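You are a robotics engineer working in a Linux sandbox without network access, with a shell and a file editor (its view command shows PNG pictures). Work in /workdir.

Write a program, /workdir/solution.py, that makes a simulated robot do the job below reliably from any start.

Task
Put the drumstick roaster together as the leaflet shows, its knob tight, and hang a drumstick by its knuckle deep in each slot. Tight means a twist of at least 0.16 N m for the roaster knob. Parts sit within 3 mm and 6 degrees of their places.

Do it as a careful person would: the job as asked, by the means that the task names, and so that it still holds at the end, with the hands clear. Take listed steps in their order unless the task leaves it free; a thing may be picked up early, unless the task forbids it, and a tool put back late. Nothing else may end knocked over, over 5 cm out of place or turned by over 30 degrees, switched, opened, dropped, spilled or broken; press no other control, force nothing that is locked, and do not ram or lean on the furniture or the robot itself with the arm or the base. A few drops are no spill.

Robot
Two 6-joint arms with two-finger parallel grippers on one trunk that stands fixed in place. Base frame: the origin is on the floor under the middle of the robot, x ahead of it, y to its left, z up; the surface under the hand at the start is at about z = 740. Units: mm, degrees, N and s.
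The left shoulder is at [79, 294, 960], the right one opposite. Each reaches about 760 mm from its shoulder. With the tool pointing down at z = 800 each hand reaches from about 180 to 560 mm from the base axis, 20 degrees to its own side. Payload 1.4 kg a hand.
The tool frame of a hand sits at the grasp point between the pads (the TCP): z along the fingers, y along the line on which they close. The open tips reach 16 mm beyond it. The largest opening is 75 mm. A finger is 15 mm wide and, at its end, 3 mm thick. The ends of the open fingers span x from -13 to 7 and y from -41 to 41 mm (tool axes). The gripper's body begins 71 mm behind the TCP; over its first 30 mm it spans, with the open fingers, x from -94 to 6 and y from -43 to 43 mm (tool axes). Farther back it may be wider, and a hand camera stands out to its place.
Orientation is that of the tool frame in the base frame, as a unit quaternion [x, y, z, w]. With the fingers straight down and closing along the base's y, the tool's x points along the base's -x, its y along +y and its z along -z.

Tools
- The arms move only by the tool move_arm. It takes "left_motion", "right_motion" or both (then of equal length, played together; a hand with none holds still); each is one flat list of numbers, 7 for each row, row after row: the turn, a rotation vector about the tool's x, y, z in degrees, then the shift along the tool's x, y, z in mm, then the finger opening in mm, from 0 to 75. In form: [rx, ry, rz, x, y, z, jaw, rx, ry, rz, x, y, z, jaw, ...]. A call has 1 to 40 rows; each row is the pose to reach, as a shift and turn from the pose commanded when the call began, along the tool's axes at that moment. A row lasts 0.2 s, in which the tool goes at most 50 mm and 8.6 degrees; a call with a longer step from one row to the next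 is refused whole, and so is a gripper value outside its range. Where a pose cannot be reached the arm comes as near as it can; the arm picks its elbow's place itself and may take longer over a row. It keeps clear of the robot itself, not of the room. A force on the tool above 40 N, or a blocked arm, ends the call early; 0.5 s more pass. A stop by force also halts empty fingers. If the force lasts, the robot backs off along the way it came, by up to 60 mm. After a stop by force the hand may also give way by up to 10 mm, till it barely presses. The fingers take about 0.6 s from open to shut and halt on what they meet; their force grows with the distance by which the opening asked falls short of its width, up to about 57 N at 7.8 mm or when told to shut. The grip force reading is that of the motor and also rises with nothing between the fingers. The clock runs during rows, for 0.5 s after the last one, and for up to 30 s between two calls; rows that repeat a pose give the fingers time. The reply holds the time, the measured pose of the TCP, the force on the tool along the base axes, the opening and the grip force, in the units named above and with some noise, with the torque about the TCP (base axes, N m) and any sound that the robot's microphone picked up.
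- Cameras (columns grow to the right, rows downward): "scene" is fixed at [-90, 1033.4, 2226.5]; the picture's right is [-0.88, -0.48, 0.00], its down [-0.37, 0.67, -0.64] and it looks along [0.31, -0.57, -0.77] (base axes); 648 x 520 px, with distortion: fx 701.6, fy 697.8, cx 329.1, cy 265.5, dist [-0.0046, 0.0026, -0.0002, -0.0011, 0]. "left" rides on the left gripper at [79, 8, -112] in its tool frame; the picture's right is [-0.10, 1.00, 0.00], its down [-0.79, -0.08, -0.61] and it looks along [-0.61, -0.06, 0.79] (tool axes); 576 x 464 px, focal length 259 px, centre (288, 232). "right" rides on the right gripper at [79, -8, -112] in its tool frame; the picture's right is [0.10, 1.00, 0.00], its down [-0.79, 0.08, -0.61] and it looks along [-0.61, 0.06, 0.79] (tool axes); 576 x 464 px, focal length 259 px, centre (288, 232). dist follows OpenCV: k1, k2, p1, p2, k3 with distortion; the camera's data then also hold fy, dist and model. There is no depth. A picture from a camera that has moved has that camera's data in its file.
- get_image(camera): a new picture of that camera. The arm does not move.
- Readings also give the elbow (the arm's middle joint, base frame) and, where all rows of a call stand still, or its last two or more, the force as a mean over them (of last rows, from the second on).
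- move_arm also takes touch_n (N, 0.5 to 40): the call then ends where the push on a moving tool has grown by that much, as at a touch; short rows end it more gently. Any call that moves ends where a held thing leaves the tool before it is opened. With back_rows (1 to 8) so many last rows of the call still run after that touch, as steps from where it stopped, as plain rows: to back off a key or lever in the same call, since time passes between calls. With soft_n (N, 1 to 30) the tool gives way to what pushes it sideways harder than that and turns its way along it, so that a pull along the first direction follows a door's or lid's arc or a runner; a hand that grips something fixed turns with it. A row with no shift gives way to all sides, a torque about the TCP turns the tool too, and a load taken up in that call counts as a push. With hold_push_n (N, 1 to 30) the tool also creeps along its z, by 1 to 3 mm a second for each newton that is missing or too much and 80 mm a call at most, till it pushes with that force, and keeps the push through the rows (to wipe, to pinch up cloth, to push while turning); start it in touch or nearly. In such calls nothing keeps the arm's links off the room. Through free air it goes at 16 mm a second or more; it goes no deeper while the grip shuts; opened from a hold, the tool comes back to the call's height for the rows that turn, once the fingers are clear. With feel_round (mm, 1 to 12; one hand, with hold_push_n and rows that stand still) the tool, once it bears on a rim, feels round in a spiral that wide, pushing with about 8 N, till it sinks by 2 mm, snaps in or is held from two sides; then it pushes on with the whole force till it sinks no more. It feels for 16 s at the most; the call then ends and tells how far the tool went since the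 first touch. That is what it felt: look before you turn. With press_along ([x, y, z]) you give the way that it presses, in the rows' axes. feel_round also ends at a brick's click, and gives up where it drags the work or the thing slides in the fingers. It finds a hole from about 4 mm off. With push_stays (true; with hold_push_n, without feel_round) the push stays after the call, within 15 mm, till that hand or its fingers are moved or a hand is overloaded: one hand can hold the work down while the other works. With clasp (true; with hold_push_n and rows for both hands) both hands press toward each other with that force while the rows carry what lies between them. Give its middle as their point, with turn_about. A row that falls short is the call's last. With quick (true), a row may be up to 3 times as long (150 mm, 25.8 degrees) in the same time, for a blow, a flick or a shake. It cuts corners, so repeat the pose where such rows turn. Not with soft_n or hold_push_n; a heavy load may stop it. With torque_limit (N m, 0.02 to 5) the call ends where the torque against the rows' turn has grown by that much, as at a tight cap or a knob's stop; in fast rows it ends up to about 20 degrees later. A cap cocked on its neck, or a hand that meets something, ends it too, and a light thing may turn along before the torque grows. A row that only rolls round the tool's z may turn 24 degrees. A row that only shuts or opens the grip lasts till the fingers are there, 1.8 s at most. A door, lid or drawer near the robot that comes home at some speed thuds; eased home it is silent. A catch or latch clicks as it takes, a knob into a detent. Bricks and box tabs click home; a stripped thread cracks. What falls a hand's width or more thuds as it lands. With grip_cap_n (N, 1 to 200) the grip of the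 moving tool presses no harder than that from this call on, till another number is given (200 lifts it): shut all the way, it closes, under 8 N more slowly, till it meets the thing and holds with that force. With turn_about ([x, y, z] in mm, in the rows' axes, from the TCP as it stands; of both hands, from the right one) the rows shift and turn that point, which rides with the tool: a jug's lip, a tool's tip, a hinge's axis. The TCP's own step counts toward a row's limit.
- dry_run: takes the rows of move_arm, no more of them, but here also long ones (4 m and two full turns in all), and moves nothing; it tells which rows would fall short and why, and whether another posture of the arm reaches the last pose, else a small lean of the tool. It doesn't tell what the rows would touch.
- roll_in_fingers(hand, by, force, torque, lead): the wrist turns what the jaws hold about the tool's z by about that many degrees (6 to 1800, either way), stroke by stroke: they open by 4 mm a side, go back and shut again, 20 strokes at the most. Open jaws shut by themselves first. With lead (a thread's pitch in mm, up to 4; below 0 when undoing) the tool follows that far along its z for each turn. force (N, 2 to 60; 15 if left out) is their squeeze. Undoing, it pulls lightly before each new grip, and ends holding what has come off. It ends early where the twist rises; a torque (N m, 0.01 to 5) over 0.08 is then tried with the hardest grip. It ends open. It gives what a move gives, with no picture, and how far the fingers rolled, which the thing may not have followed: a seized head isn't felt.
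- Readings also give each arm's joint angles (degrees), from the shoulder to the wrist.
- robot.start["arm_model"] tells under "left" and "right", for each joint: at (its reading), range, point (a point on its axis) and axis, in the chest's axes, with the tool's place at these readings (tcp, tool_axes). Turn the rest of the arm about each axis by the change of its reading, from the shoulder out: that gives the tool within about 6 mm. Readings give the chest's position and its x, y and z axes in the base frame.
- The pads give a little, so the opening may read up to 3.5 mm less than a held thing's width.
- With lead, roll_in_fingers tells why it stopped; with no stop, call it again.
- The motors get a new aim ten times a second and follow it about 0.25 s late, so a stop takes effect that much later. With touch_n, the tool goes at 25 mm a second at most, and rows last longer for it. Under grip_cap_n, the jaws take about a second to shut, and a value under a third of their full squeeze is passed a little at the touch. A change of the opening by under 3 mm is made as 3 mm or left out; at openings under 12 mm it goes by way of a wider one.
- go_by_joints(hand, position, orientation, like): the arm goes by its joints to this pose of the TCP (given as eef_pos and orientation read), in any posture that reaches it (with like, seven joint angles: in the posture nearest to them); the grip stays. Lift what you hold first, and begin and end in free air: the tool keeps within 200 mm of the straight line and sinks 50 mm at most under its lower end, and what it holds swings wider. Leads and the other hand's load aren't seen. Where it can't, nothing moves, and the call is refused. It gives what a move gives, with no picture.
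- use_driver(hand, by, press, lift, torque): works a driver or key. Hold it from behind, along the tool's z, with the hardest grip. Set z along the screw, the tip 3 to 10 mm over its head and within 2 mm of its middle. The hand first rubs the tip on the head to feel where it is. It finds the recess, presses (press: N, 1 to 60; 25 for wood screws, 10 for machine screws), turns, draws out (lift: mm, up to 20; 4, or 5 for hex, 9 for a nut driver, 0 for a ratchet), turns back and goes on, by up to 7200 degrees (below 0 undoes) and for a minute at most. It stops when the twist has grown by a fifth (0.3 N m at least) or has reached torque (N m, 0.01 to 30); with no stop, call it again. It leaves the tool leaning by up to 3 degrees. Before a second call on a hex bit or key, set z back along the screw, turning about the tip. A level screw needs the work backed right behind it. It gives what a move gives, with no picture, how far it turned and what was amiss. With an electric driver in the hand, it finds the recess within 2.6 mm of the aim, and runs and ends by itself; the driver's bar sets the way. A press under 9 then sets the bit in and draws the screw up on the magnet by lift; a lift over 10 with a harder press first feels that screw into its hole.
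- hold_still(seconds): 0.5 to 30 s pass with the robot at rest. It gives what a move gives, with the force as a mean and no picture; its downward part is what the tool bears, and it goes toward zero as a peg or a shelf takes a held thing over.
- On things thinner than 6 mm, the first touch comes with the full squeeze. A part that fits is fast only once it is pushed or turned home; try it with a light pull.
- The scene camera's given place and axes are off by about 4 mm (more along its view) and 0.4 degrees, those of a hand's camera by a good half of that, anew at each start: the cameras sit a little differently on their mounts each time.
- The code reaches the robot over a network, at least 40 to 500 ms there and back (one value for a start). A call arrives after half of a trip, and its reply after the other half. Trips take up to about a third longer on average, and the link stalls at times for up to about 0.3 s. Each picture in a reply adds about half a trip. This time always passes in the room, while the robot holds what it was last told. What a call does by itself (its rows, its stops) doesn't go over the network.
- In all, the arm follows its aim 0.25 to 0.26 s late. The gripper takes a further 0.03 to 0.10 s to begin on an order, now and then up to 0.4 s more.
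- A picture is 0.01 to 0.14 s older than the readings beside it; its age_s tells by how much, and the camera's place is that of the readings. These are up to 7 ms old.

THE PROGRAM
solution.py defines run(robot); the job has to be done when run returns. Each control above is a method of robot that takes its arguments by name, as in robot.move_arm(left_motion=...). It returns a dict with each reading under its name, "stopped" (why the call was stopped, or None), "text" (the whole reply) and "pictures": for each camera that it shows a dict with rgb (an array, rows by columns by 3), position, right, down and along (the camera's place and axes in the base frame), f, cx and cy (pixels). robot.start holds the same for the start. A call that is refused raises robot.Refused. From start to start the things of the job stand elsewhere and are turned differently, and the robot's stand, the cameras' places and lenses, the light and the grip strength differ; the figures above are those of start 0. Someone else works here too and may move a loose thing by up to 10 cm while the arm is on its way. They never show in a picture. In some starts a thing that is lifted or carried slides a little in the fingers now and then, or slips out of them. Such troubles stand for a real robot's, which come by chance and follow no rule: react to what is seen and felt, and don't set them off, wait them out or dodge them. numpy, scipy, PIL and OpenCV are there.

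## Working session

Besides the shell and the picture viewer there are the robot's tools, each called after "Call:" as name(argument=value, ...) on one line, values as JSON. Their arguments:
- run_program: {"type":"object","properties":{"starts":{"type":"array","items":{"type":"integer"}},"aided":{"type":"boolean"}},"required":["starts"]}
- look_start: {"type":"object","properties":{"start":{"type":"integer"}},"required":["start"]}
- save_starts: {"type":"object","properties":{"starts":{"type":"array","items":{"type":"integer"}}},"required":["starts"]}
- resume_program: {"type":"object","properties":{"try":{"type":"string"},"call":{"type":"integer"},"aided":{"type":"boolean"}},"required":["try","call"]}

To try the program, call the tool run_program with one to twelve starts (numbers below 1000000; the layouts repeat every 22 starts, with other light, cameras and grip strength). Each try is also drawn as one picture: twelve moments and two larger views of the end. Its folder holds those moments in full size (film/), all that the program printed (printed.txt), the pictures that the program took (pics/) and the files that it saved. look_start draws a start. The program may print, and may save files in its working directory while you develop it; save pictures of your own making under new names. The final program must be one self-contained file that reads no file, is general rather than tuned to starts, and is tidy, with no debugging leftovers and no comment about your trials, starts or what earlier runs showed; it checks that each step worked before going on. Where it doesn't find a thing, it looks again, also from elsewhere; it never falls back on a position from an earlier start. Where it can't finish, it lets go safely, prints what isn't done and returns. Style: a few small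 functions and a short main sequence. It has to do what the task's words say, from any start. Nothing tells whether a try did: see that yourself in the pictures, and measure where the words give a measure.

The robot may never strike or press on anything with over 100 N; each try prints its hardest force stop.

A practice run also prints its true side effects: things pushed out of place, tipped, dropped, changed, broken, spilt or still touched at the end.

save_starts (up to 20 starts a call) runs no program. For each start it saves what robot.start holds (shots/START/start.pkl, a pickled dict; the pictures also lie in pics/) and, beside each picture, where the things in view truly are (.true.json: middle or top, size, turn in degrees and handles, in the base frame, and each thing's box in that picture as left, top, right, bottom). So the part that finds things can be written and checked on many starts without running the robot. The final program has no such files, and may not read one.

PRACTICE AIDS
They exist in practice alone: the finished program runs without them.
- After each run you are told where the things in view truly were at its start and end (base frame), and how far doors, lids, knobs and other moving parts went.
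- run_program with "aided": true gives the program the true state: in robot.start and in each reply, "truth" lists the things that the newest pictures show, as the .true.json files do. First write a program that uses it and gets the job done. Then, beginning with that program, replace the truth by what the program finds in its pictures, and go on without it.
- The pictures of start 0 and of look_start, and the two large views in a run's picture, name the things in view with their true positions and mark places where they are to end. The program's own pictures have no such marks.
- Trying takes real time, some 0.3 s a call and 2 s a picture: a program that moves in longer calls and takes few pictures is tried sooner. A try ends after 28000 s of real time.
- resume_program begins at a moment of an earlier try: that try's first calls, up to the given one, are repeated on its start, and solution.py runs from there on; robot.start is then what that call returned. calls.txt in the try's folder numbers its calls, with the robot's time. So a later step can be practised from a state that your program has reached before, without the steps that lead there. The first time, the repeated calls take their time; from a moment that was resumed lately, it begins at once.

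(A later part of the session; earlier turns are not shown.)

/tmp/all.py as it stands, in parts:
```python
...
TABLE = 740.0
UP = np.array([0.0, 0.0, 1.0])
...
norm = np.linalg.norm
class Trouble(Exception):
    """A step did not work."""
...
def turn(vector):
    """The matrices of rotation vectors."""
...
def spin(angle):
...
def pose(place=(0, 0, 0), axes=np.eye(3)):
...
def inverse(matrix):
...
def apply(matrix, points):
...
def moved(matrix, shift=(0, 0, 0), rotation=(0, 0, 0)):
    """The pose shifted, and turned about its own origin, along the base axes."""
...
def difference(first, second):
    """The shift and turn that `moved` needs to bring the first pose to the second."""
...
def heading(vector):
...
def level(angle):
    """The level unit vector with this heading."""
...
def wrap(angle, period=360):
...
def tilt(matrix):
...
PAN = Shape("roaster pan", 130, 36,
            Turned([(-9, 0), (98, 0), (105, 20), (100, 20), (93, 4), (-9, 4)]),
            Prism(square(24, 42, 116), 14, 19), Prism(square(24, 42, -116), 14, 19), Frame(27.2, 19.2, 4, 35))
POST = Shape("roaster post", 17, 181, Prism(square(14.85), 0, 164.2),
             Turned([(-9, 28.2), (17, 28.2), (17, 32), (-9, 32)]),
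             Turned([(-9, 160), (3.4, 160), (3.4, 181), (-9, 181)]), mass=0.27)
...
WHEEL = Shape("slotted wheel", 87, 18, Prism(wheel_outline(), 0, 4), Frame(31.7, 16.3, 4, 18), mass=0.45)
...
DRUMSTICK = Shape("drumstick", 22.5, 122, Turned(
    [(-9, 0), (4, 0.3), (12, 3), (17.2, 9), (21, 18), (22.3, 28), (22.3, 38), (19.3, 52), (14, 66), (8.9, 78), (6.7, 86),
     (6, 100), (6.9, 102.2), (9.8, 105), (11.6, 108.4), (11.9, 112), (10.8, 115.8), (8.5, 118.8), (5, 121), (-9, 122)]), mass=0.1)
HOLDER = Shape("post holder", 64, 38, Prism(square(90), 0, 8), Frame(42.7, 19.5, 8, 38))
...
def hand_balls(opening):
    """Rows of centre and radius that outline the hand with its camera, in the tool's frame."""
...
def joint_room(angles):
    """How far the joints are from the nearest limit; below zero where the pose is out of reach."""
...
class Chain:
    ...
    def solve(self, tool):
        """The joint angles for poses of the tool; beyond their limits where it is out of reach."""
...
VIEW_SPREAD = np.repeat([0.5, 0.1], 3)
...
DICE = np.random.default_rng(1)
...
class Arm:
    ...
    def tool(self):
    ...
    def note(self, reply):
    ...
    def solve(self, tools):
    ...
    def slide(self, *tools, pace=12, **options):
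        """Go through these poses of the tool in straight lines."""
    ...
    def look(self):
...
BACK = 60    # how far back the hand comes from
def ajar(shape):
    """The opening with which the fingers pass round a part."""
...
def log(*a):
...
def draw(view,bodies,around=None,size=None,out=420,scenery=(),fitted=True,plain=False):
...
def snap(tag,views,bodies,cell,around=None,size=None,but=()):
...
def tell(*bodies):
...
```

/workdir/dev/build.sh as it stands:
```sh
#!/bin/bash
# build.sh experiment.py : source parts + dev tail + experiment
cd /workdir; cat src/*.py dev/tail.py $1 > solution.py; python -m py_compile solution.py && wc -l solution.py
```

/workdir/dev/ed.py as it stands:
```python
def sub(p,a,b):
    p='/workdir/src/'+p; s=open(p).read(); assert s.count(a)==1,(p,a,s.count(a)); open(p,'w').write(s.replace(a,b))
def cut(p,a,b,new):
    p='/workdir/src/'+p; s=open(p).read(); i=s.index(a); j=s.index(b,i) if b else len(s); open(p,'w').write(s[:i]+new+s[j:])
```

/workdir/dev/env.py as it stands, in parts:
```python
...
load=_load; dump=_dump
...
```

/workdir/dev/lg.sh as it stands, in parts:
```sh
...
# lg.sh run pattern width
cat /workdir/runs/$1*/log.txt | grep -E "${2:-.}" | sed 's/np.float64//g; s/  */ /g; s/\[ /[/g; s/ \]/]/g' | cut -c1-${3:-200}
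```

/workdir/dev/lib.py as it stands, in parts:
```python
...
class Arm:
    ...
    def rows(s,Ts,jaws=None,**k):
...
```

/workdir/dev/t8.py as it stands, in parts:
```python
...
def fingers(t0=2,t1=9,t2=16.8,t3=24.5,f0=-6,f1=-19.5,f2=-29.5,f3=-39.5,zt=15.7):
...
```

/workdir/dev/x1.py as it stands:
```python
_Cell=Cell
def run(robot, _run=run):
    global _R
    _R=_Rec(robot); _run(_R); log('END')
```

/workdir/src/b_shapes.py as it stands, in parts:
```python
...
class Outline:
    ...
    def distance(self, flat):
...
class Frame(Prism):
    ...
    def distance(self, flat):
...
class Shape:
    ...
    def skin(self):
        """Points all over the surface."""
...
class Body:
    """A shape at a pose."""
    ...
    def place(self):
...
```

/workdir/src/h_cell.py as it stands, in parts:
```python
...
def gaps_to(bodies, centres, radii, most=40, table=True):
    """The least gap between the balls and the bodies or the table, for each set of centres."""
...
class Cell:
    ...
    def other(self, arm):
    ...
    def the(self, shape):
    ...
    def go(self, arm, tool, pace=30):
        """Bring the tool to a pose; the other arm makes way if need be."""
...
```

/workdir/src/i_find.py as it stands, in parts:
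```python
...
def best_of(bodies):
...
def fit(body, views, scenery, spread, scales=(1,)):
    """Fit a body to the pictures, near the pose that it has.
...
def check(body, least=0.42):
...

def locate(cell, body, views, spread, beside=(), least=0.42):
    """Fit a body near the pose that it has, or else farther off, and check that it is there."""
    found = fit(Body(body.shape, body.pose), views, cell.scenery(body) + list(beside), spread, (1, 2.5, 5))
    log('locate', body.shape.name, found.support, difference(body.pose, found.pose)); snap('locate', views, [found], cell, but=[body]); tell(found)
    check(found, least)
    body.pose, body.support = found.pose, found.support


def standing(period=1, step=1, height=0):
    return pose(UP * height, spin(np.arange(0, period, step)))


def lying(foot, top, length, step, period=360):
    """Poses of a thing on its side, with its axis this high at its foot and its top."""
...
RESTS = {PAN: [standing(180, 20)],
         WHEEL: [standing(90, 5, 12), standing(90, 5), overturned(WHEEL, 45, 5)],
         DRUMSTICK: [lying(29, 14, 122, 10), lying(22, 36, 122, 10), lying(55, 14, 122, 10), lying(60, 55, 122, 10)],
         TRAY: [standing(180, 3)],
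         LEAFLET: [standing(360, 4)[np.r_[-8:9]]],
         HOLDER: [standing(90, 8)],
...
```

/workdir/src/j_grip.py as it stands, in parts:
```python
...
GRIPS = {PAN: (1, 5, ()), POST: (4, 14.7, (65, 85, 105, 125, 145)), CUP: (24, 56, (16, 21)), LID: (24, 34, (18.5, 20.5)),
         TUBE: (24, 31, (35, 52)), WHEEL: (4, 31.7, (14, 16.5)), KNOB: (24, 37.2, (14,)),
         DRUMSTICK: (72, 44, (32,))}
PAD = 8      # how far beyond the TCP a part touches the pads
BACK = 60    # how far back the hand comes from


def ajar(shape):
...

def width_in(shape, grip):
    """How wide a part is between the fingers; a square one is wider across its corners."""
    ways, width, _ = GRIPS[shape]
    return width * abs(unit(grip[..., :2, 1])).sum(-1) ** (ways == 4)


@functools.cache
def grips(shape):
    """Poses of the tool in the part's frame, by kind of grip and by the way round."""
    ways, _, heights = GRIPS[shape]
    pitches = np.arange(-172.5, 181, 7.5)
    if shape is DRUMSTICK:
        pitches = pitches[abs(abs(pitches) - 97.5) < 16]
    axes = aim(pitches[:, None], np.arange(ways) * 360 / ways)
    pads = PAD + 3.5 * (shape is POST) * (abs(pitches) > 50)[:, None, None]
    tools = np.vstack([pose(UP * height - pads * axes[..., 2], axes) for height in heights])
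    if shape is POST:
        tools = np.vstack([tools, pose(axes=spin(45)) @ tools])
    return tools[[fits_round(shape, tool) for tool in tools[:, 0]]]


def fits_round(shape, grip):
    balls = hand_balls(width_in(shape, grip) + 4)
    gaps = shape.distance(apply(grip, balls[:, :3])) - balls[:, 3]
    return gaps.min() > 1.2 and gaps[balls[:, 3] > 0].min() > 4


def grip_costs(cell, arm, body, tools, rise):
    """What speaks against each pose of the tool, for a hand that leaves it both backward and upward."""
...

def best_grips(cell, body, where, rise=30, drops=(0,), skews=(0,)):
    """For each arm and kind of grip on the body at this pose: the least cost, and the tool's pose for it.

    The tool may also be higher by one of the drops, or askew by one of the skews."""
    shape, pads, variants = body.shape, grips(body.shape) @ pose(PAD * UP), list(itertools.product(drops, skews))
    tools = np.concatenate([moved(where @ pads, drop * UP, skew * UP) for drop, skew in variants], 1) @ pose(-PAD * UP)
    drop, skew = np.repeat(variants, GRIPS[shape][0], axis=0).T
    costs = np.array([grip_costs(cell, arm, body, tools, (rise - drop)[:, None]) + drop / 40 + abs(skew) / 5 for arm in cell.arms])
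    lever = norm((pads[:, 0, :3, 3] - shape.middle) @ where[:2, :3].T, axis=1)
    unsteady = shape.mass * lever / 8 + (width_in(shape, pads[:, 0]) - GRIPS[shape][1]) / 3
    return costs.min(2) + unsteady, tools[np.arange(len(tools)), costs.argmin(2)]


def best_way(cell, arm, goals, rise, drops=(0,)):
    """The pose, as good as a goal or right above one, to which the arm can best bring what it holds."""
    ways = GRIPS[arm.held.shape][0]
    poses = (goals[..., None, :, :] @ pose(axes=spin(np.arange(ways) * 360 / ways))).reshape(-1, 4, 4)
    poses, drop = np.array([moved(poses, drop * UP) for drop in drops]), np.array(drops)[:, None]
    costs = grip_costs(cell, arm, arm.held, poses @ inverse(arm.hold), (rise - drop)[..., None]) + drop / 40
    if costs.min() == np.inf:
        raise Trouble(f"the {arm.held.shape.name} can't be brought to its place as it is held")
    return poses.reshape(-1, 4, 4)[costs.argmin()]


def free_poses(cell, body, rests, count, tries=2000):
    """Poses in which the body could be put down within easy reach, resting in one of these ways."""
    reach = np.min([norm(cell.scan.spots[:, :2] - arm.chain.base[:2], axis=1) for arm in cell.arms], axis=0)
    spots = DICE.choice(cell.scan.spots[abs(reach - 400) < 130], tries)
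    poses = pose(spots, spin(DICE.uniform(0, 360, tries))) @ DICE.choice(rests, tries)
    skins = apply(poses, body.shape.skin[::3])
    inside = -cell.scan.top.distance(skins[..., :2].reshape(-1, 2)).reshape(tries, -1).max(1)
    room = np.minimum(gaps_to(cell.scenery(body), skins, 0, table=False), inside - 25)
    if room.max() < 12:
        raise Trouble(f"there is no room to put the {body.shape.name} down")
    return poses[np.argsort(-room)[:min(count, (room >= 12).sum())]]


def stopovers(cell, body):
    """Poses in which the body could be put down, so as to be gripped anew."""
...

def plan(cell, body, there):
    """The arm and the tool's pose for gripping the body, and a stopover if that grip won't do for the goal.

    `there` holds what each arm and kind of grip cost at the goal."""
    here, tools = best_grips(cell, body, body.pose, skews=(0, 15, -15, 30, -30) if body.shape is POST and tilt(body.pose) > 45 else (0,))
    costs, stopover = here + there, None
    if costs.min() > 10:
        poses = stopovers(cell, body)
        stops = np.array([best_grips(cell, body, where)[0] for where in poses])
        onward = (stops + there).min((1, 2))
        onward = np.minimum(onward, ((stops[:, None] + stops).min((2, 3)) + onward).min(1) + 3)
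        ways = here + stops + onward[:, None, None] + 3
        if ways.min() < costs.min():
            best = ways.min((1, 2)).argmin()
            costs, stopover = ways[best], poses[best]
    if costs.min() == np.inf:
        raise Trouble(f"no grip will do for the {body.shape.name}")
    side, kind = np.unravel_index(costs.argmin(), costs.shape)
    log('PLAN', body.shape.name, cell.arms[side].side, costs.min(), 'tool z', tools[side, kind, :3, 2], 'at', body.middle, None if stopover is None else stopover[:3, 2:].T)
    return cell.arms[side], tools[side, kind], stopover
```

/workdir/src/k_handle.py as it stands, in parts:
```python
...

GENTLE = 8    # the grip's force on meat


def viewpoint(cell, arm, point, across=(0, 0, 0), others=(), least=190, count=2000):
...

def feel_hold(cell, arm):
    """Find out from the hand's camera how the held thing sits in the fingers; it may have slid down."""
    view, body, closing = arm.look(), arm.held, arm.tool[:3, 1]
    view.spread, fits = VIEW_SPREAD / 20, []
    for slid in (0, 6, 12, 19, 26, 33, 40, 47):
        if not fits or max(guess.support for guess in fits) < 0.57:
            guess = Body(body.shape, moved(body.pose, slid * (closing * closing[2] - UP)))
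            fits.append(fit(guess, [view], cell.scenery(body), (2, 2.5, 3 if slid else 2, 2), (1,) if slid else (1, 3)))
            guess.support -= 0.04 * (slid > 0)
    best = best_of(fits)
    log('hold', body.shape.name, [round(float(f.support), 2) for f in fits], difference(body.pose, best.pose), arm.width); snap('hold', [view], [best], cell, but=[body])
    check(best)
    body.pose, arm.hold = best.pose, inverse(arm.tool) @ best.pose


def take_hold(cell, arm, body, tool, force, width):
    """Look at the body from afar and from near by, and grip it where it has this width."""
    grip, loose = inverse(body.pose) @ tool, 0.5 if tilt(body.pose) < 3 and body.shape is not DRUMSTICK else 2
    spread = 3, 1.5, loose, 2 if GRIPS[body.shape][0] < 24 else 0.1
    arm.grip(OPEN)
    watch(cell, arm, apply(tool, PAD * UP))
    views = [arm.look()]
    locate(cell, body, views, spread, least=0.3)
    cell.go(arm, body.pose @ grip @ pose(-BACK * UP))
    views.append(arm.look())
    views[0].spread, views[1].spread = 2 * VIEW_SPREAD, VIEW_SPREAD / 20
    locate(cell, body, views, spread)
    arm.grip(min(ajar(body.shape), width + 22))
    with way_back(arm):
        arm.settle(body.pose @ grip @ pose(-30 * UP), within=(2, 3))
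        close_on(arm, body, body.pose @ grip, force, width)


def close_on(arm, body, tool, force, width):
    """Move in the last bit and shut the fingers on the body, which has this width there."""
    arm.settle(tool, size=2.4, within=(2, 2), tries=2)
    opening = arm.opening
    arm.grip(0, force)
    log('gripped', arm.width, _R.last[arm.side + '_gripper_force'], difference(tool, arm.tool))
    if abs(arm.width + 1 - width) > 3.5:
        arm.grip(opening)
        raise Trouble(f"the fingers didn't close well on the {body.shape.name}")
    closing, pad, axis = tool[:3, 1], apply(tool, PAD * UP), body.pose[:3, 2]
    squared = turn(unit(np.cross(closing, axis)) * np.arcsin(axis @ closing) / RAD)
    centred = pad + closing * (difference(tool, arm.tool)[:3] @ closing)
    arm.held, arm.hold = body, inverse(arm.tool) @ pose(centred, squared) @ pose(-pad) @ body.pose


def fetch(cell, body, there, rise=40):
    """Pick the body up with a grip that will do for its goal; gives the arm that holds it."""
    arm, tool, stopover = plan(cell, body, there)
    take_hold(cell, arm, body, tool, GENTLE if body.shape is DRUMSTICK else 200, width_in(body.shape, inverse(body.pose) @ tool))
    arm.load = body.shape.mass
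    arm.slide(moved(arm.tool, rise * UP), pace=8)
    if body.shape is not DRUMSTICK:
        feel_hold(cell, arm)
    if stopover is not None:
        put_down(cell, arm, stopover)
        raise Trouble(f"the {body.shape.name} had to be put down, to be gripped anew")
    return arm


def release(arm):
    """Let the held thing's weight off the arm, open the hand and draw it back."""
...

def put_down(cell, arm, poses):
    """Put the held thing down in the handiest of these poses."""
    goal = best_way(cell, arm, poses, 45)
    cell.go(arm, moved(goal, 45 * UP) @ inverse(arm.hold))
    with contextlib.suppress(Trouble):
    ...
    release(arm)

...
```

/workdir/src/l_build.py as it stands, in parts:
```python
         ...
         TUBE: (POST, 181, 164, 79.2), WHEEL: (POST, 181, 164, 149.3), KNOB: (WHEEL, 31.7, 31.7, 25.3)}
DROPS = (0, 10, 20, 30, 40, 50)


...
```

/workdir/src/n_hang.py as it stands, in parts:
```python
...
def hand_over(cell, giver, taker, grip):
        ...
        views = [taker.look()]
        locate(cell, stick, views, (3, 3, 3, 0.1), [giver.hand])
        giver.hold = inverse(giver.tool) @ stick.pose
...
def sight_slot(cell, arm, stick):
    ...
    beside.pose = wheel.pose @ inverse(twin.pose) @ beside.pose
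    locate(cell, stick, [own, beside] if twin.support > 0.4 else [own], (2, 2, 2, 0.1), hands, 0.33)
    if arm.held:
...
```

View /workdir/viz/m1.png

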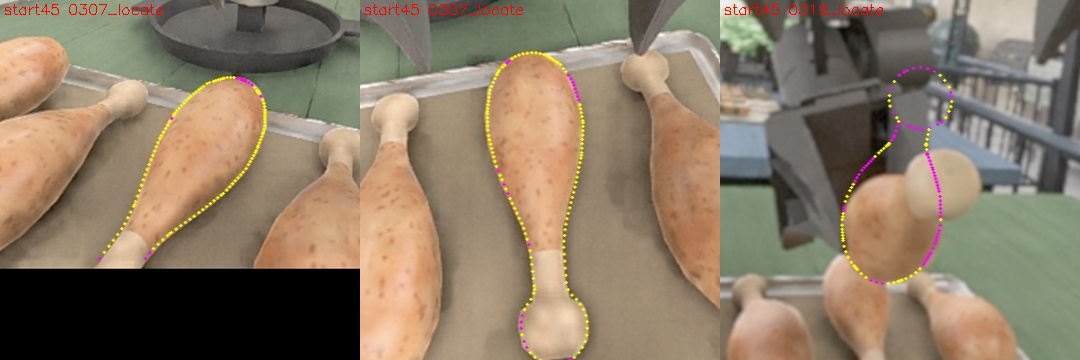

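```bash
cd /workdir/dev; cat > e1.py <<'E'
from ed import *
cut('i_find.py','def locate(','def standing(','''def locate(cell, body, views, spread, beside=(), least=0.42, others=()):
    """Fit a body near the pose that it has, else farther off or near one of the other poses, and check that it is there."""
    scenery = cell.scenery(body) + list(beside)
    found = fit(Body(body.shape, body.pose), views, scenery, spread, (1, 2.5, 5))
    for where in others:
        if found.support < 0.55:
            guess = fit(Body(body.shape, where), views, scenery, spread, (1.3,))
            guess.support -= 0.04
            found = best_of([found, guess])
    log('locate', body.shape.name, found.support, difference(body.pose, found.pose)); snap('locate', views, [found], cell, but=[body]); tell(found)
    check(found, least)
    body.pose, body.support = found.pose, found.support


''')
cut('k_handle.py','def feel_hold(','def take_hold(','''def slips(arm):
    """Poses that the held thing has if it has slid down between the fingers, or swung about them."""
    if not arm.held:
        return []
    closing, pad = arm.tool[:3, 1], apply(arm.tool, PAD * UP)
    return [pose(pad + slid * (closing * closing[2] - UP), turn(swung * closing)) @ pose(-pad) @ arm.held.pose
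            for slid, swung in SLIPS if not swung or arm.held.shape in (POST, DRUMSTICK)]


def feel_hold(cell, arm):
    """Find out from the hand's camera how the held thing sits in the fingers."""
    view = arm.look()
    view.spread = VIEW_SPREAD / 20
    locate(cell, arm.held, [view], (2, 2.5, 2, 5 if arm.held.shape is POST else 2), others=slips(arm))
    arm.hold = inverse(arm.tool) @ arm.held.pose


''')
sub('k_handle.py','''GENTLE = 8    # the grip's force on meat
''','''GENTLE = 8    # the grip's force on meat
SLIPS = [(slid, 0) for slid in range(6, 50, 7)] + [(slid, sign * swung) for swung in range(12, 91, 13) for sign in (1, -1) for slid in (0, 8)]
''')
sub('k_handle.py','spread = 3, 1.5, loose, 2 if GRIPS[body.shape][0] < 24 else 0.1','spread = 3, 1.5, loose, 2 if GRIPS[body.shape][0] < 24 and tilt(body.pose) < 45 else 0.1')
sub('k_handle.py','''    if abs(arm.width + 1 - width) > 3.5:''','''    if not width - 4.5 < arm.width < width + (8 if body.shape is POST else 2.5):''')
sub('k_handle.py','''    closing, pad, axis = tool[:3, 1], apply(tool, PAD * UP), body.pose[:3, 2]
''','''    closing, pad, axis = tool[:3, 1], apply(tool, PAD * UP), body.pose[:3, 2]
    if body.shape is POST:    # it has rolled onto its faces, or else is caught across its corners
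        body.pose = body.pose @ pose(axes=spin(wrap(heading(closing @ body.pose[:3, :3]) - 45 * (arm.width > 18), 90)))
''')
sub('k_handle.py','width_in(body.shape, inverse(body.pose) @ tool))','GRIPS[body.shape][1])')
cut('k_handle.py','def put_down(',None,'''def put_down(cell, arm, poses, drops=(0,)):
    """Put the held thing down in the handiest of these poses."""
    goal = best_way(cell, arm, poses, 55, drops)
    cell.go(arm, moved(goal, 45 * UP) @ inverse(arm.hold))
    with contextlib.suppress(Trouble):
        feel_hold(cell, arm)
    with contextlib.suppress(Trouble):
        arm.slide(goal @ inverse(arm.hold), pace=5, touch_n=15)
    log('put down', difference(goal, arm.held.pose))
    release(arm)


def let_go(cell, arm):
    """Free the hand; what it still holds is put down on a free spot."""
    arm.note(arm.robot.hold_still(seconds=1))
    log('let go', arm.side, arm.width, arm.opening, arm.held and arm.held.shape.name)
    if arm.held and arm.width < 5:
        cell.things, arm.held = cell.scenery(arm.held), None
    if arm.held and arm.held is not cell.other(arm).held:
        put_down(cell, arm, stopovers(cell, arm.held), DROPS)
    elif arm.opening == 0:
        release(arm)


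''')
sub('l_build.py','DROPS = (0, 10, 20, 30, 40, 50)\n','')
sub('j_grip.py','BACK = 60    # how far back the hand comes from\n','BACK = 60    # how far back the hand comes from\nDROPS = (0, 10, 20, 30, 40, 50)    # how far above its place a part may be let go of, if the hand gets no lower\n')
cut('j_grip.py','def width_in(','@functools.cache','')
sub('j_grip.py','''    if shape is POST:
        tools = np.vstack([tools, pose(axes=spin(45)) @ tools])
''','')
sub('j_grip.py','hand_balls(width_in(shape, grip) + 4)','hand_balls(GRIPS[shape][1] + 4)')
sub('j_grip.py','DRUMSTICK: (72, 44, (32,))','DRUMSTICK: (72, 44, (35,))')
cut('j_grip.py','def best_grips(','def best_way(','''def best_grips(cell, body, where, rise=30, drops=(0,), skews=(0,), rolls=(0,)):
    """For each arm and kind of grip on the body at this pose: the least cost, and the tool's pose for it.

    The tool may also be higher by one of the drops, askew by one of the skews, and farther round by one of the rolls."""
    shape, pads, variants = body.shape, grips(body.shape) @ pose(PAD * UP), list(itertools.product(drops, skews, rolls))
    tools = [moved(where @ pose(axes=spin(roll)) @ pads, drop * UP, skew * UP) for drop, skew, roll in variants]
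    tools, (drop, skew, roll) = np.concatenate(tools, 1) @ pose(-PAD * UP), np.repeat(variants, GRIPS[shape][0], axis=0).T
    costs = np.array([grip_costs(cell, arm, body, tools, (rise - drop)[:, None]) for arm in cell.arms])
    costs += drop / 40 + abs(skew) / 5 + abs(roll) / 30
    lever = norm((pads[:, 0, :3, 3] - shape.middle) @ where[:2, :3].T, axis=1)
    return costs.min(2) + shape.mass * lever / 8, tools[np.arange(len(tools)), costs.argmin(2)]


''')
cut('j_grip.py','def free_poses(','def plan(','''def stopovers(cell, body, count=60, tries=2000):
    """Poses in which the body could be put down within easy reach, so as to be gripped anew."""
    rests = {WHEEL: standing(), DRUMSTICK: RESTS[DRUMSTICK][0],
             POST: np.vstack([lying(18, 7, 181, 360), lying(18, 10, 181, 360) @ pose(axes=spin(45))])}
    rests = rests.get(body.shape, [poses[0] for poses in RESTS[body.shape]])
    reach = np.min([norm(cell.scan.spots[:, :2] - arm.chain.base[:2], axis=1) for arm in cell.arms], axis=0)
    spots = DICE.choice(cell.scan.spots[abs(reach - 400) < 130], tries)
    poses = pose(spots, spin(DICE.uniform(0, 360, tries))) @ DICE.choice(rests, tries)
    skins = apply(poses, body.shape.skin[::3])
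    inside = -cell.scan.top.distance(skins[..., :2].reshape(-1, 2)).reshape(tries, -1).max(1)
    room = np.minimum(gaps_to(cell.scenery(body), skins, 0, table=False), inside - 25)
    if room.max() < 12:
        raise Trouble(f"there is no room to put the {body.shape.name} down")
    return poses[np.argsort(-room)[:min(count, (room >= 12).sum())]]


''')
sub('j_grip.py','''    here, tools = best_grips(cell, body, body.pose, skews=(0, 15, -15, 30, -30) if body.shape is POST and tilt(body.pose) > 45 else (0,))
''','''    leeway = dict(skews=range(-30, 31, 15), rolls=range(-30, 46, 15)) if body.shape is POST and tilt(body.pose) > 45 else {}
    here, tools = best_grips(cell, body, body.pose, **leeway)
''')
sub('n_hang.py','locate(cell, stick, views, (3, 3, 3, 0.1), [giver.hand])','locate(cell, stick, views, (3, 3, 3, 0.1), [giver.hand], others=slips(giver))')
sub('n_hang.py','(2, 2, 2, 0.1), hands, 0.33)','(2, 2, 2, 0.1), hands, 0.33, slips(arm))')
E
python e1.py; grep -n "free_poses\|width_in" ../src/*.py
cat > t46.py <<'E'
from env import *
cell=load('/workdir/runs/032_start45/cp_319.pkl')[0]; views,(b,),s=load('/workdir/runs/032_start45/snap/0319_locate.pkl')
g=cell.left; t=time.time(); print(g.held.pose[:3,2:].T)
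locate(cell,g.held,views,(3,3,3,.1),[g.hand],others=slips(g)); print(time.time()-t,tilt(g.held.pose))
cv2.imwrite('/workdir/viz/m1.png',draw(views[0],[g.held],None,80,400,cell.things))
print(best_way(cell,g,stopovers(cell,g.held),55,DROPS))
g.hold=inverse(g.tool)@g.held.pose
print(best_way(cell,g,stopovers(cell,g.held),55,DROPS))
for n in (38,89,127,184,225,263):
    cell=load(f'/workdir/runs/032_start9/cp_{n}.pkl')[0]; p=cell.the(POST); t=time.time()
    plan(cell,p,best_grips(cell,p,cell.the(PAN).pose@pose(7.5*UP),48.5)[0]); print(time.time()-t)
E
python t46.py
```

```text
[[ -0.31  -0.47   0.83]
 [425.33 125.33 843.62]]
 locate drumstick 0.47 [-2.03 11.44 10.32 25.17 -1.42  8.98]
2.100125551223755 57.908753573929175
[[ -0.13  -0.15  -0.98 482.79]
 [  0.07   0.99  -0.16 389.46]
 [  0.99  -0.09  -0.12 769.  ]
 [  0.     0.     0.     1.  ]]
[[ -0.14   0.08  -0.99 447.19]
 [ -0.16   0.98   0.11 373.54]
 [  0.98   0.17  -0.12 769.  ]
 [  0.     0.     0.     1.  ]]
 PLAN roaster post right 19.66 tool z [ 0.51 -0.44 -0.74] at [ 566.71 -722.41  752.28] [[   0.41   -0.91   -0.06]
 [ 332.07 -263.56  758.  ]]
2.510974407196045Traceback (most recent call last):
  File "/workdir/dev/t46.py", line 11, in <module>
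    plan(cell,p,best_grips(cell,p,cell.the(PAN).pose@pose(7.5*UP),48.5)[0]); print(time.time()-t)
    ~~~~^^^^^^^^^^^^^^^^^^^^^^^^^^^^^^^^^^^^^^^^^^^^^^^^^^^^^^^^^^^^^^^^^^^
  File "/tmp/all.py", line 1412, in plan
    raise Trouble(f"no grip will do for the {body.shape.name}")
env.Trouble: no grip will do for the roaster post
```

```bash
cd /workdir/dev; cat > t47.py <<'E'
from env import *
for n in (38,89,127):
    cell=load(f'/workdir/runs/032_start9/cp_{n}.pkl')[0]; p=cell.the(POST); arm=cell.right
    print(n,p.place,apply(p.pose,181*UP),[ (b.shape.name,b.place.round()) for b in cell.things if b.shape is HOLDER])
    pads=grips(POST)@pose(PAD*UP); rows=[]
    for skew in range(-45,46,15):
      for roll in range(-30,46,15):
        tools=(moved(p.pose@pose(axes=spin(roll))@pads,0*UP,skew*UP)@pose(-PAD*UP)); 
        stops=arm.chain.solve(np.stack([tools, tools @ pose(-BACK * UP), moved(tools, 30 * UP)]))
        j=joint_room(stops-arm.chain.errors[:6]).min(0)
        for a,b in zip(*np.nonzero((j>0)&(tools[...,2,2]<0.1))):
            g=cell.room(arm,stops[:2,a,b],ajar(POST),[p]).min()
            if g>0: rows.append((min(j[a,b]-3,g-3),skew,roll,(pads[a,0,2,3]),j[a,b],g,*tools[a,b,:3,2],*stops[0,a,b]))
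    rows.sort(reverse=True); print(len(rows)); print(np.array(rows[:6]).round(1))
print(grips(POST).shape, np.unique(grips(POST)[:,0,2,2].round(2)))
E
python t47.py
```

```text
38 [ 540.41 -635.9   756.04] [ 593.   -808.92  748.51] [('post holder', array([ 532., -571.,  740.]))]
45
[[  2.6  30.   45.   62.9   5.6   5.6   0.4  -0.4  -0.8 -38.6  80.1 -60.   35.1  -0.9   5. ]
 [  2.2  45.   45.   62.5  31.8   5.2   0.6  -0.3  -0.7 -40.6  70.4 -36.7  15.    9.9  -7.8]
 [  2.2  30.   45.   62.5  34.5   5.2   0.5  -0.4  -0.7 -38.3  69.2 -34.   12.5  -1.7   5.1]
 [  2.   45.   45.   62.2  47.4   5.    0.7  -0.3  -0.6 -41.   65.6 -22.   -2.5  11.2  -6.7]
 [  2.   30.   45.   62.2  49.4   5.    0.6  -0.5  -0.6 -38.1  64.8 -19.9  -4.7  -2.6   5. ]
 [  1.4  45.   45.   82.5  18.    4.4   0.6  -0.3  -0.7 -41.7  77.  -50.1  21.9  10.6  -8.6]]
89 [ 509.55 -658.63  757.7 ] [ 641.11 -782.33  745.33] [('post holder', array([ 533., -572.,  739.]))]
42
[[  2.5   0.    0.   62.5  29.2   5.5   0.5  -0.5  -0.8 -37.9  71.2 -39.1  17.3  -4.7   2.8]
 [  2.5  15.    0.   62.5  28.9   5.5   0.6  -0.3  -0.8 -40.1  71.3 -39.4  17.8   6.5 -10.2]
 [  2.5  30.    0.   62.5  21.2   5.5   0.6  -0.2  -0.8 -42.2  74.6 -46.7  24.7  17.4 -23.7]
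 [  2.5 -15.    0.   62.5  22.5   5.5   0.3  -0.6  -0.8 -35.8  74.2 -45.6  23.1 -15.7  16.1]
 [  2.3  15.    0.   62.2  45.4   5.3   0.7  -0.4  -0.7 -40.6  66.  -23.7   0.    8.2  -9.6]
 [  2.3   0.    0.   62.2  45.9   5.3   0.5  -0.5  -0.7 -37.8  65.8 -23.3  -0.7  -5.2   2.3]]
127 [ 508.75 -658.06  758.61] [ 640.18 -781.87  745.95] [('post holder', array([ 533., -571.,  740.]))]
49
[[  3.5  15.    0.   62.5  28.    6.5   0.6  -0.3  -0.8 -40.8  71.5 -40.2  18.8   8.5  -9. ]
 [  3.5 -15.    0.   62.5  25.5   6.5   0.4  -0.6  -0.8 -36.5  72.6 -42.6  21.2 -13.7  17.2]
 [  3.5   0.    0.   62.5  30.1   6.5   0.5  -0.4  -0.8 -38.6  70.7 -38.2  16.9  -2.7   4. ]
 [  3.5  30.    0.   62.5  17.9   6.5   0.6  -0.1  -0.8 -42.7  75.9 -49.8  27.3  19.2 -22.7]
 [  3.3  30.    0.   62.2  37.5   6.3   0.7  -0.2  -0.7 -43.8  69.1 -31.5   8.7  22.6 -20.9]
 [  3.3   0.    0.   62.2  46.5   6.3   0.6  -0.5  -0.7 -38.4  65.4 -22.6  -0.9  -3.3   3.8]]
(170, 4, 4, 4) [-1.   -0.99 -0.97 -0.92 -0.87 -0.79 -0.71 -0.61 -0.5  -0.38 -0.26 -0.13  0.    0.13  0.26  0.38  0.5   0.61  0.71  0.79  0.87  0.92  0.97]
```

```bash
cd /workdir/dev; cat > e1.py <<'E'
from ed import *
sub('j_grip.py','count=60, tries=2000','count=240, tries=4000')
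sub('j_grip.py','((stops[:, None] + stops).min((2, 3)) + onward).min(1) + 3)','(stops + (stops + onward[:, None, None]).min(0)).min((1, 2)) + 3)')
E
python e1.py; python t46.py 2>&1 | tail -22
```

```text
[[ -0.31  -0.47   0.83]
 [425.33 125.33 843.62]]
 locate drumstick 0.47 [-2.03 11.44 10.32 25.17 -1.42  8.98]
2.071366310119629 57.908753573929175
[[ -0.13  -0.07  -0.99 426.35]
 [  0.08   0.99  -0.08 387.77]
 [  0.99  -0.09  -0.12 769.  ]
 [  0.     0.     0.     1.  ]]
[[ -0.03   0.71  -0.71 403.07]
 [  0.15   0.7    0.7  334.46]
 [  0.99  -0.09  -0.12 769.  ]
 [  0.     0.     0.     1.  ]]
 PLAN roaster post right 19.85 tool z [ 0.51 -0.44 -0.74] at [ 566.71 -722.41  752.28] [[   0.12   -0.99   -0.06]
 [ 382.24 -313.31  758.  ]]
5.526090621948242
Traceback (most recent call last):
  File "/workdir/dev/t46.py", line 11, in <module>
    plan(cell,p,best_grips(cell,p,cell.the(PAN).pose@pose(7.5*UP),48.5)[0]); print(time.time()-t)
    ~~~~^^^^^^^^^^^^^^^^^^^^^^^^^^^^^^^^^^^^^^^^^^^^^^^^^^^^^^^^^^^^^^^^^^^
  File "/tmp/all.py", line 1412, in plan
    raise Trouble(f"no grip will do for the {body.shape.name}")
env.Trouble: no grip will do for the roaster post
```

```bash
cd /workdir/dev; cat > t47.py <<'E'
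from env import *
cell=load(f'/workdir/runs/032_start9/cp_89.pkl')[0]; p=cell.the(POST); arm=cell.right
g=grips(POST)[:,0]; pit=np.degrees(np.arctan2(g[:,0,2]+0,-g[:,2,2])).round(); h=(g[:,:3,3]+PAD*g[:,:3,2])[:,2].round()
here,tools=best_grips(cell,p,p.pose,skews=range(-30, 31, 15), rolls=range(-30, 46, 15))
poses=stopovers(cell,p); stops=np.array([best_grips(cell,p,w)[0] for w in poses])
for k in np.flatnonzero(np.isfinite(here[1])): print(pit[k],h[k],here[1,k].round(1),np.isfinite(stops[:,1,k]).sum())
print([(pit[k],h[k]) for k in np.flatnonzero(np.isfinite(stops[:,1]).any(0))].__repr__().replace('np.float64',''))
E
python t47.py
```

```text
135.0 63.0 3.0 5
142.0 62.0 3.0 2
135.0 83.0 4.1 5
142.0 82.0 2.9 3
[((-128.0), (63.0)), ((-120.0), (63.0)), ((-113.0), (64.0)), ((-105.0), (64.0)), ((-97.0), (65.0)), ((-90.0), (65.0)), ((-83.0), (65.0)), ((-75.0), (66.0)), ((-67.0), (66.0)), ((-60.0), (67.0)), ((-52.0), (67.0)), ((-45.0), (65.0)), ((68.0), (66.0)), ((75.0), (66.0)), ((83.0), (65.0)), ((90.0), (65.0)), ((98.0), (65.0)), ((105.0), (64.0)), ((113.0), (64.0)), ((120.0), (63.0)), ((128.0), (63.0)), ((135.0), (63.0)), ((142.0), (62.0)), ((-135.0), (83.0)), ((-128.0), (83.0)), ((-120.0), (83.0)), ((-113.0), (84.0)), ((-105.0), (84.0)), ((-97.0), (85.0)), ((-90.0), (85.0)), ((-83.0), (85.0)), ((-75.0), (86.0)), ((-67.0), (86.0)), ((-60.0), (87.0)), ((-52.0), (87.0)), ((-45.0), (85.0)), ((75.0), (86.0)), ((83.0), (85.0)), ((90.0), (85.0)), ((98.0), (85.0)), ((105.0), (84.0)), ((113.0), (84.0)), ((120.0), (83.0)), ((128.0), (83.0)), ((135.0), (83.0)), ((142.0), (82.0)), ((-128.0), (103.0)), ((-120.0), (103.0)), ((-113.0), (104.0)), ((-105.0), (104.0)), ((-97.0), (105.0)), ((-90.0), (105.0)), ((-83.0), (105.0)), ((-75.0), (106.0)), ((-67.0), (106.0)), ((-60.0), (107.0)),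 ((-52.0), (107.0)), ((75.0), (106.0)), ((83.0), (105.0)), ((90.0), (105.0)), ((98.0), (105.0)), ((105.0), (104.0)), ((113.0), (104.0)), ((120.0), (103.0)), ((128.0), (103.0)), ((135.0), (103.0)), ((142.0), (102.0)), ((-120.0), (123.0)), ((-113.0), (124.0)), ((-105.0), (124.0)), ((-97.0), (125.0)), ((-90.0), (125.0)), ((-83.0), (125.0)), ((-75.0), (126.0)), ((-67.0), (126.0)), ((-60.0), (127.0)), ((-52.0), (127.0)), ((83.0), (125.0)), ((90.0), (125.0)), ((98.0), (125.0)), ((105.0), (124.0)), ((113.0), (124.0)), ((120.0), (123.0)), ((128.0), (123.0)), ((135.0), (123.0)), ((-113.0), (144.0)), ((-105.0), (144.0)), ((-97.0), (145.0)), ((-90.0), (145.0)), ((-83.0), (145.0)), ((-75.0), (146.0)), ((83.0), (145.0)), ((90.0), (145.0)), ((98.0), (145.0)), ((105.0), (144.0)), ((113.0), (144.0))]
```

```bash
cd /workdir/dev; cat >> t47.py <<'E'
there=best_grips(cell,p,cell.the(PAN).pose@pose(7.5*UP),48.5)[0]
print('THERE',[(pit[k],h[k],there[1,k].round(1)) for k in np.flatnonzero(np.isfinite(there[1]))].__repr__().replace('np.float64',''))
print(cell.the(PAN).pose.round(2)); on=(stops+there).min((1,2)); print(np.isfinite(on).sum())
E
python t47.py | tail -6
```

```text
THERE [((-60.0), (67.0), (2.1)), ((-52.0), (67.0), (1.6)), ((-45.0), (65.0), (1.4)), ((-37.0), (65.0), (1.3)), ((-30.0), (65.0), (1.3)), ((-22.0), (65.0), (1.3)), ((-15.0), (65.0), (1.3)), ((53.0), (67.0), (1.0)), ((60.0), (67.0), (1.7)), ((68.0), (66.0), (3.9)), ((-67.0), (86.0), (2.4)), ((-60.0), (87.0), (1.8)), ((-52.0), (87.0), (1.5)), ((-45.0), (85.0), (1.3)), ((-37.0), (85.0), (1.3)), ((-30.0), (85.0), (1.2)), ((-22.0), (85.0), (1.2)), ((-15.0), (85.0), (1.3)), ((45.0), (85.0), (0.7)), ((53.0), (87.0), (0.9)), ((60.0), (87.0), (1.2)), ((68.0), (86.0), (1.9)), ((-67.0), (106.0), (2.1)), ((-60.0), (107.0), (1.7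)), ((-52.0), (107.0), (1.6)), ((-45.0), (105.0), (1.4)), ((-37.0), (105.0), (1.3)), ((-30.0), (105.0), (1.3)), ((-22.0), (105.0), (1.3)), ((-15.0), (105.0), (1.4)), ((23.0), (105.0), (0.5)), ((30.0), (105.0), (0.5)), ((38.0), (105.0), (0.6)), ((45.0), (105.0), (0.7)), ((53.0), (107.0), (0.9)), ((60.0), (107.0), (1.0)), ((68.0), (106.0), (1.3)), ((75.0), (106.0), (1.9)), ((-67.0), (126.0), (2.3)), ((-60.0), (127.0), (1.8)), ((-52.0), (127.0), (1.7)), ((-45.0), (125.0), (1.5)), ((-37.0), (125.0), (1.4)), ((-30.0), (125.0), (1.4)), ((-22.0), (125.0), (1.5)), ((-15.0), (125.0), (1.7)), ((-8.0), (125.0), (2.4)), ((15.0), (125.0), (0.7)), ((23.0), (125.0), (0.6)), ((30.0), (125.0), (0.5)), ((38.0), (125.0), (0.6)), ((45.0), (125.0), (0.7)), ((53.0), (127.0), (0.9)), ((60.0), (127.0), (1.0)), ((68.0), (126.0), (1.2)), ((75.0), (126.0), (1.5)), ((83.0), (125.0), (2.2)), ((-67.0), (146.0), (2.7)), ((-60.0), (147.0), (2.0)), ((-52.0), (147.0), (1.8)), ((-45.0), (145.0), (1.6)), ((-37.0), (145.0), (1.6)), ((-30.0), (145.0), (1.6)), ((-22.0), (145.0), (1.8)), ((-15.0), (145.0), (2.5)), ((15.0), (145.0), (0.9)), ((23.0), (145.0), (0.6)), ((30.0), (145.0), (0.6)), ((38.0), (145.0), (0.6)), ((45.0), (145.0), (0.7)), ((53.0), (147.0), (0.8)), ((60.0), (147.0), (1.0)), ((68.0), (146.0), (1.2)), ((75.0), (146.0), (1.4)), ((83.0), (145.0), (1.6))]
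[[   0.06   -1.      0.01  507.28]
 [   1.      0.06    0.   -170.34]
 [  -0.      0.01    1.    740.74]
 [   0.      0.      0.      1.  ]]
46
```

```bash
cd /workdir/dev; cat >> t47.py <<'E'
on2=np.minimum(on,(stops + (stops + on[:, None, None]).min(0)).min((1, 2)) + 3); print(np.isfinite(on2).sum(), np.isfinite(stops).any((1,2)).sum())
ways=here+stops+on2[:,None,None]; print(ways.min())
ok=np.isfinite(here+stops).any((1,2)); print(poses[ok][:,:3,2:].reshape(-1,6), on2[ok])
print(np.histogram(poses[:,1,3],bins=np.arange(-800,800,100))[0])
E
python t47.py | tail -9
```

```text
46
123 123
11.73454364755717
[[   0.2   416.91   -0.98 -533.5    -0.06  758.  ]
 [  -0.29  428.16   -0.96 -541.54   -0.06  758.  ]
 [   0.17  404.21   -0.98 -557.06   -0.06  758.  ]
 [   0.38  400.26   -0.92 -529.61   -0.06  758.  ]
 [  -0.41  436.2    -0.91 -506.68   -0.06  758.  ]] [12.11 12.12 12.12 12.04  5.56]
[  4   3   5   0   0   0   0   0   0   0   0  39 110  79   0]
```

```bash
cd /workdir/dev; cat > e1.py <<'E'
from ed import *
cut('j_grip.py','def stopovers(','def plan(','''def stopovers(cell, body, count=100, tries=2500):
    """Poses in which the body could be put down within easy reach of each arm, so as to be gripped anew."""
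    rests = {WHEEL: standing(), DRUMSTICK: RESTS[DRUMSTICK][0], POST: lying(18, 7, 181, 360)}
    rests, top, found = rests.get(body.shape, [poses[0] for poses in RESTS[body.shape]]), cell.scan.top, []
    for arm in cell.arms:
        spots = arm.chain.base * (1, 1, 0) + TABLE * UP + level(DICE.uniform(-65, 65, tries)) * DICE.uniform(270, 530, (tries, 1))
        poses = pose(spots, spin(DICE.uniform(0, 360, tries))) @ DICE.choice(rests, tries)
        skins = apply(poses, body.shape.skin[::3])
        inside = -top.distance(skins[..., :2].reshape(-1, 2)).reshape(tries, -1).max(1)
        room = np.minimum(gaps_to(cell.scenery(body), skins, 0, 30, table=False), inside - 25)
        found += [poses[k] for k in np.argsort(-room)[:count] if room[k] >= 12]
    if not found:
        raise Trouble(f"there is no room to put the {body.shape.name} down")
    return np.array(found)


''')
sub('k_handle.py','''    goal = best_way(cell, arm, poses, 55, drops)
''','''    if arm.held.shape is POST and arm.width > 18:
        poses = moved(poses, 3 * UP) @ pose(axes=spin(45))
    goal = best_way(cell, arm, poses, 55, drops)
''')
E
python e1.py; python t46.py 2>&1 | tail -19
```

```text
[[  0.02   0.89  -0.45 379.06]
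 [  0.15   0.44   0.89 329.39]
 [  0.99  -0.09  -0.12 769.  ]
 [  0.     0.     0.     1.  ]]
 PLAN roaster post right 19.58 tool z [ 0.51 -0.44 -0.74] at [ 566.71 -722.41  752.28] [[   0.21   -0.98   -0.06]
 [ 347.91 -298.02  758.  ]]
4.4145379066467285
 PLAN roaster post right 12.34 tool z [ 0.54 -0.53 -0.66] at [ 575.33 -720.48  751.51] [[   0.34   -0.94   -0.06]
 [ 343.04 -253.18  758.  ]]
6.217894554138184
 PLAN roaster post right 12.16 tool z [ 0.55 -0.51 -0.66] at [ 574.46 -719.97  752.28] [[   0.58    0.81   -0.06]
 [ 298.93 -379.13  758.  ]]
5.299534320831299
 PLAN roaster post right 8.66 tool z [ 0.01  0.46 -0.89] at [ 401.69 -472.34  752.24] None
1.1508498191833496
 PLAN roaster post right 8.84 tool z [ 0.    0.33 -0.94] at [ 403.82 -472.29  752.32] None
1.0876545906066895
 PLAN roaster post right 6.57 tool z [-0.02  0.34 -0.94] at [ 404.29 -472.64  753.49] None
1.157456874847412
```

```bash
cd /workdir; dev/build.sh dev/x1.py; rm -rf runs/030* runs/031*/snap
```

```text
2163 solution.py
```

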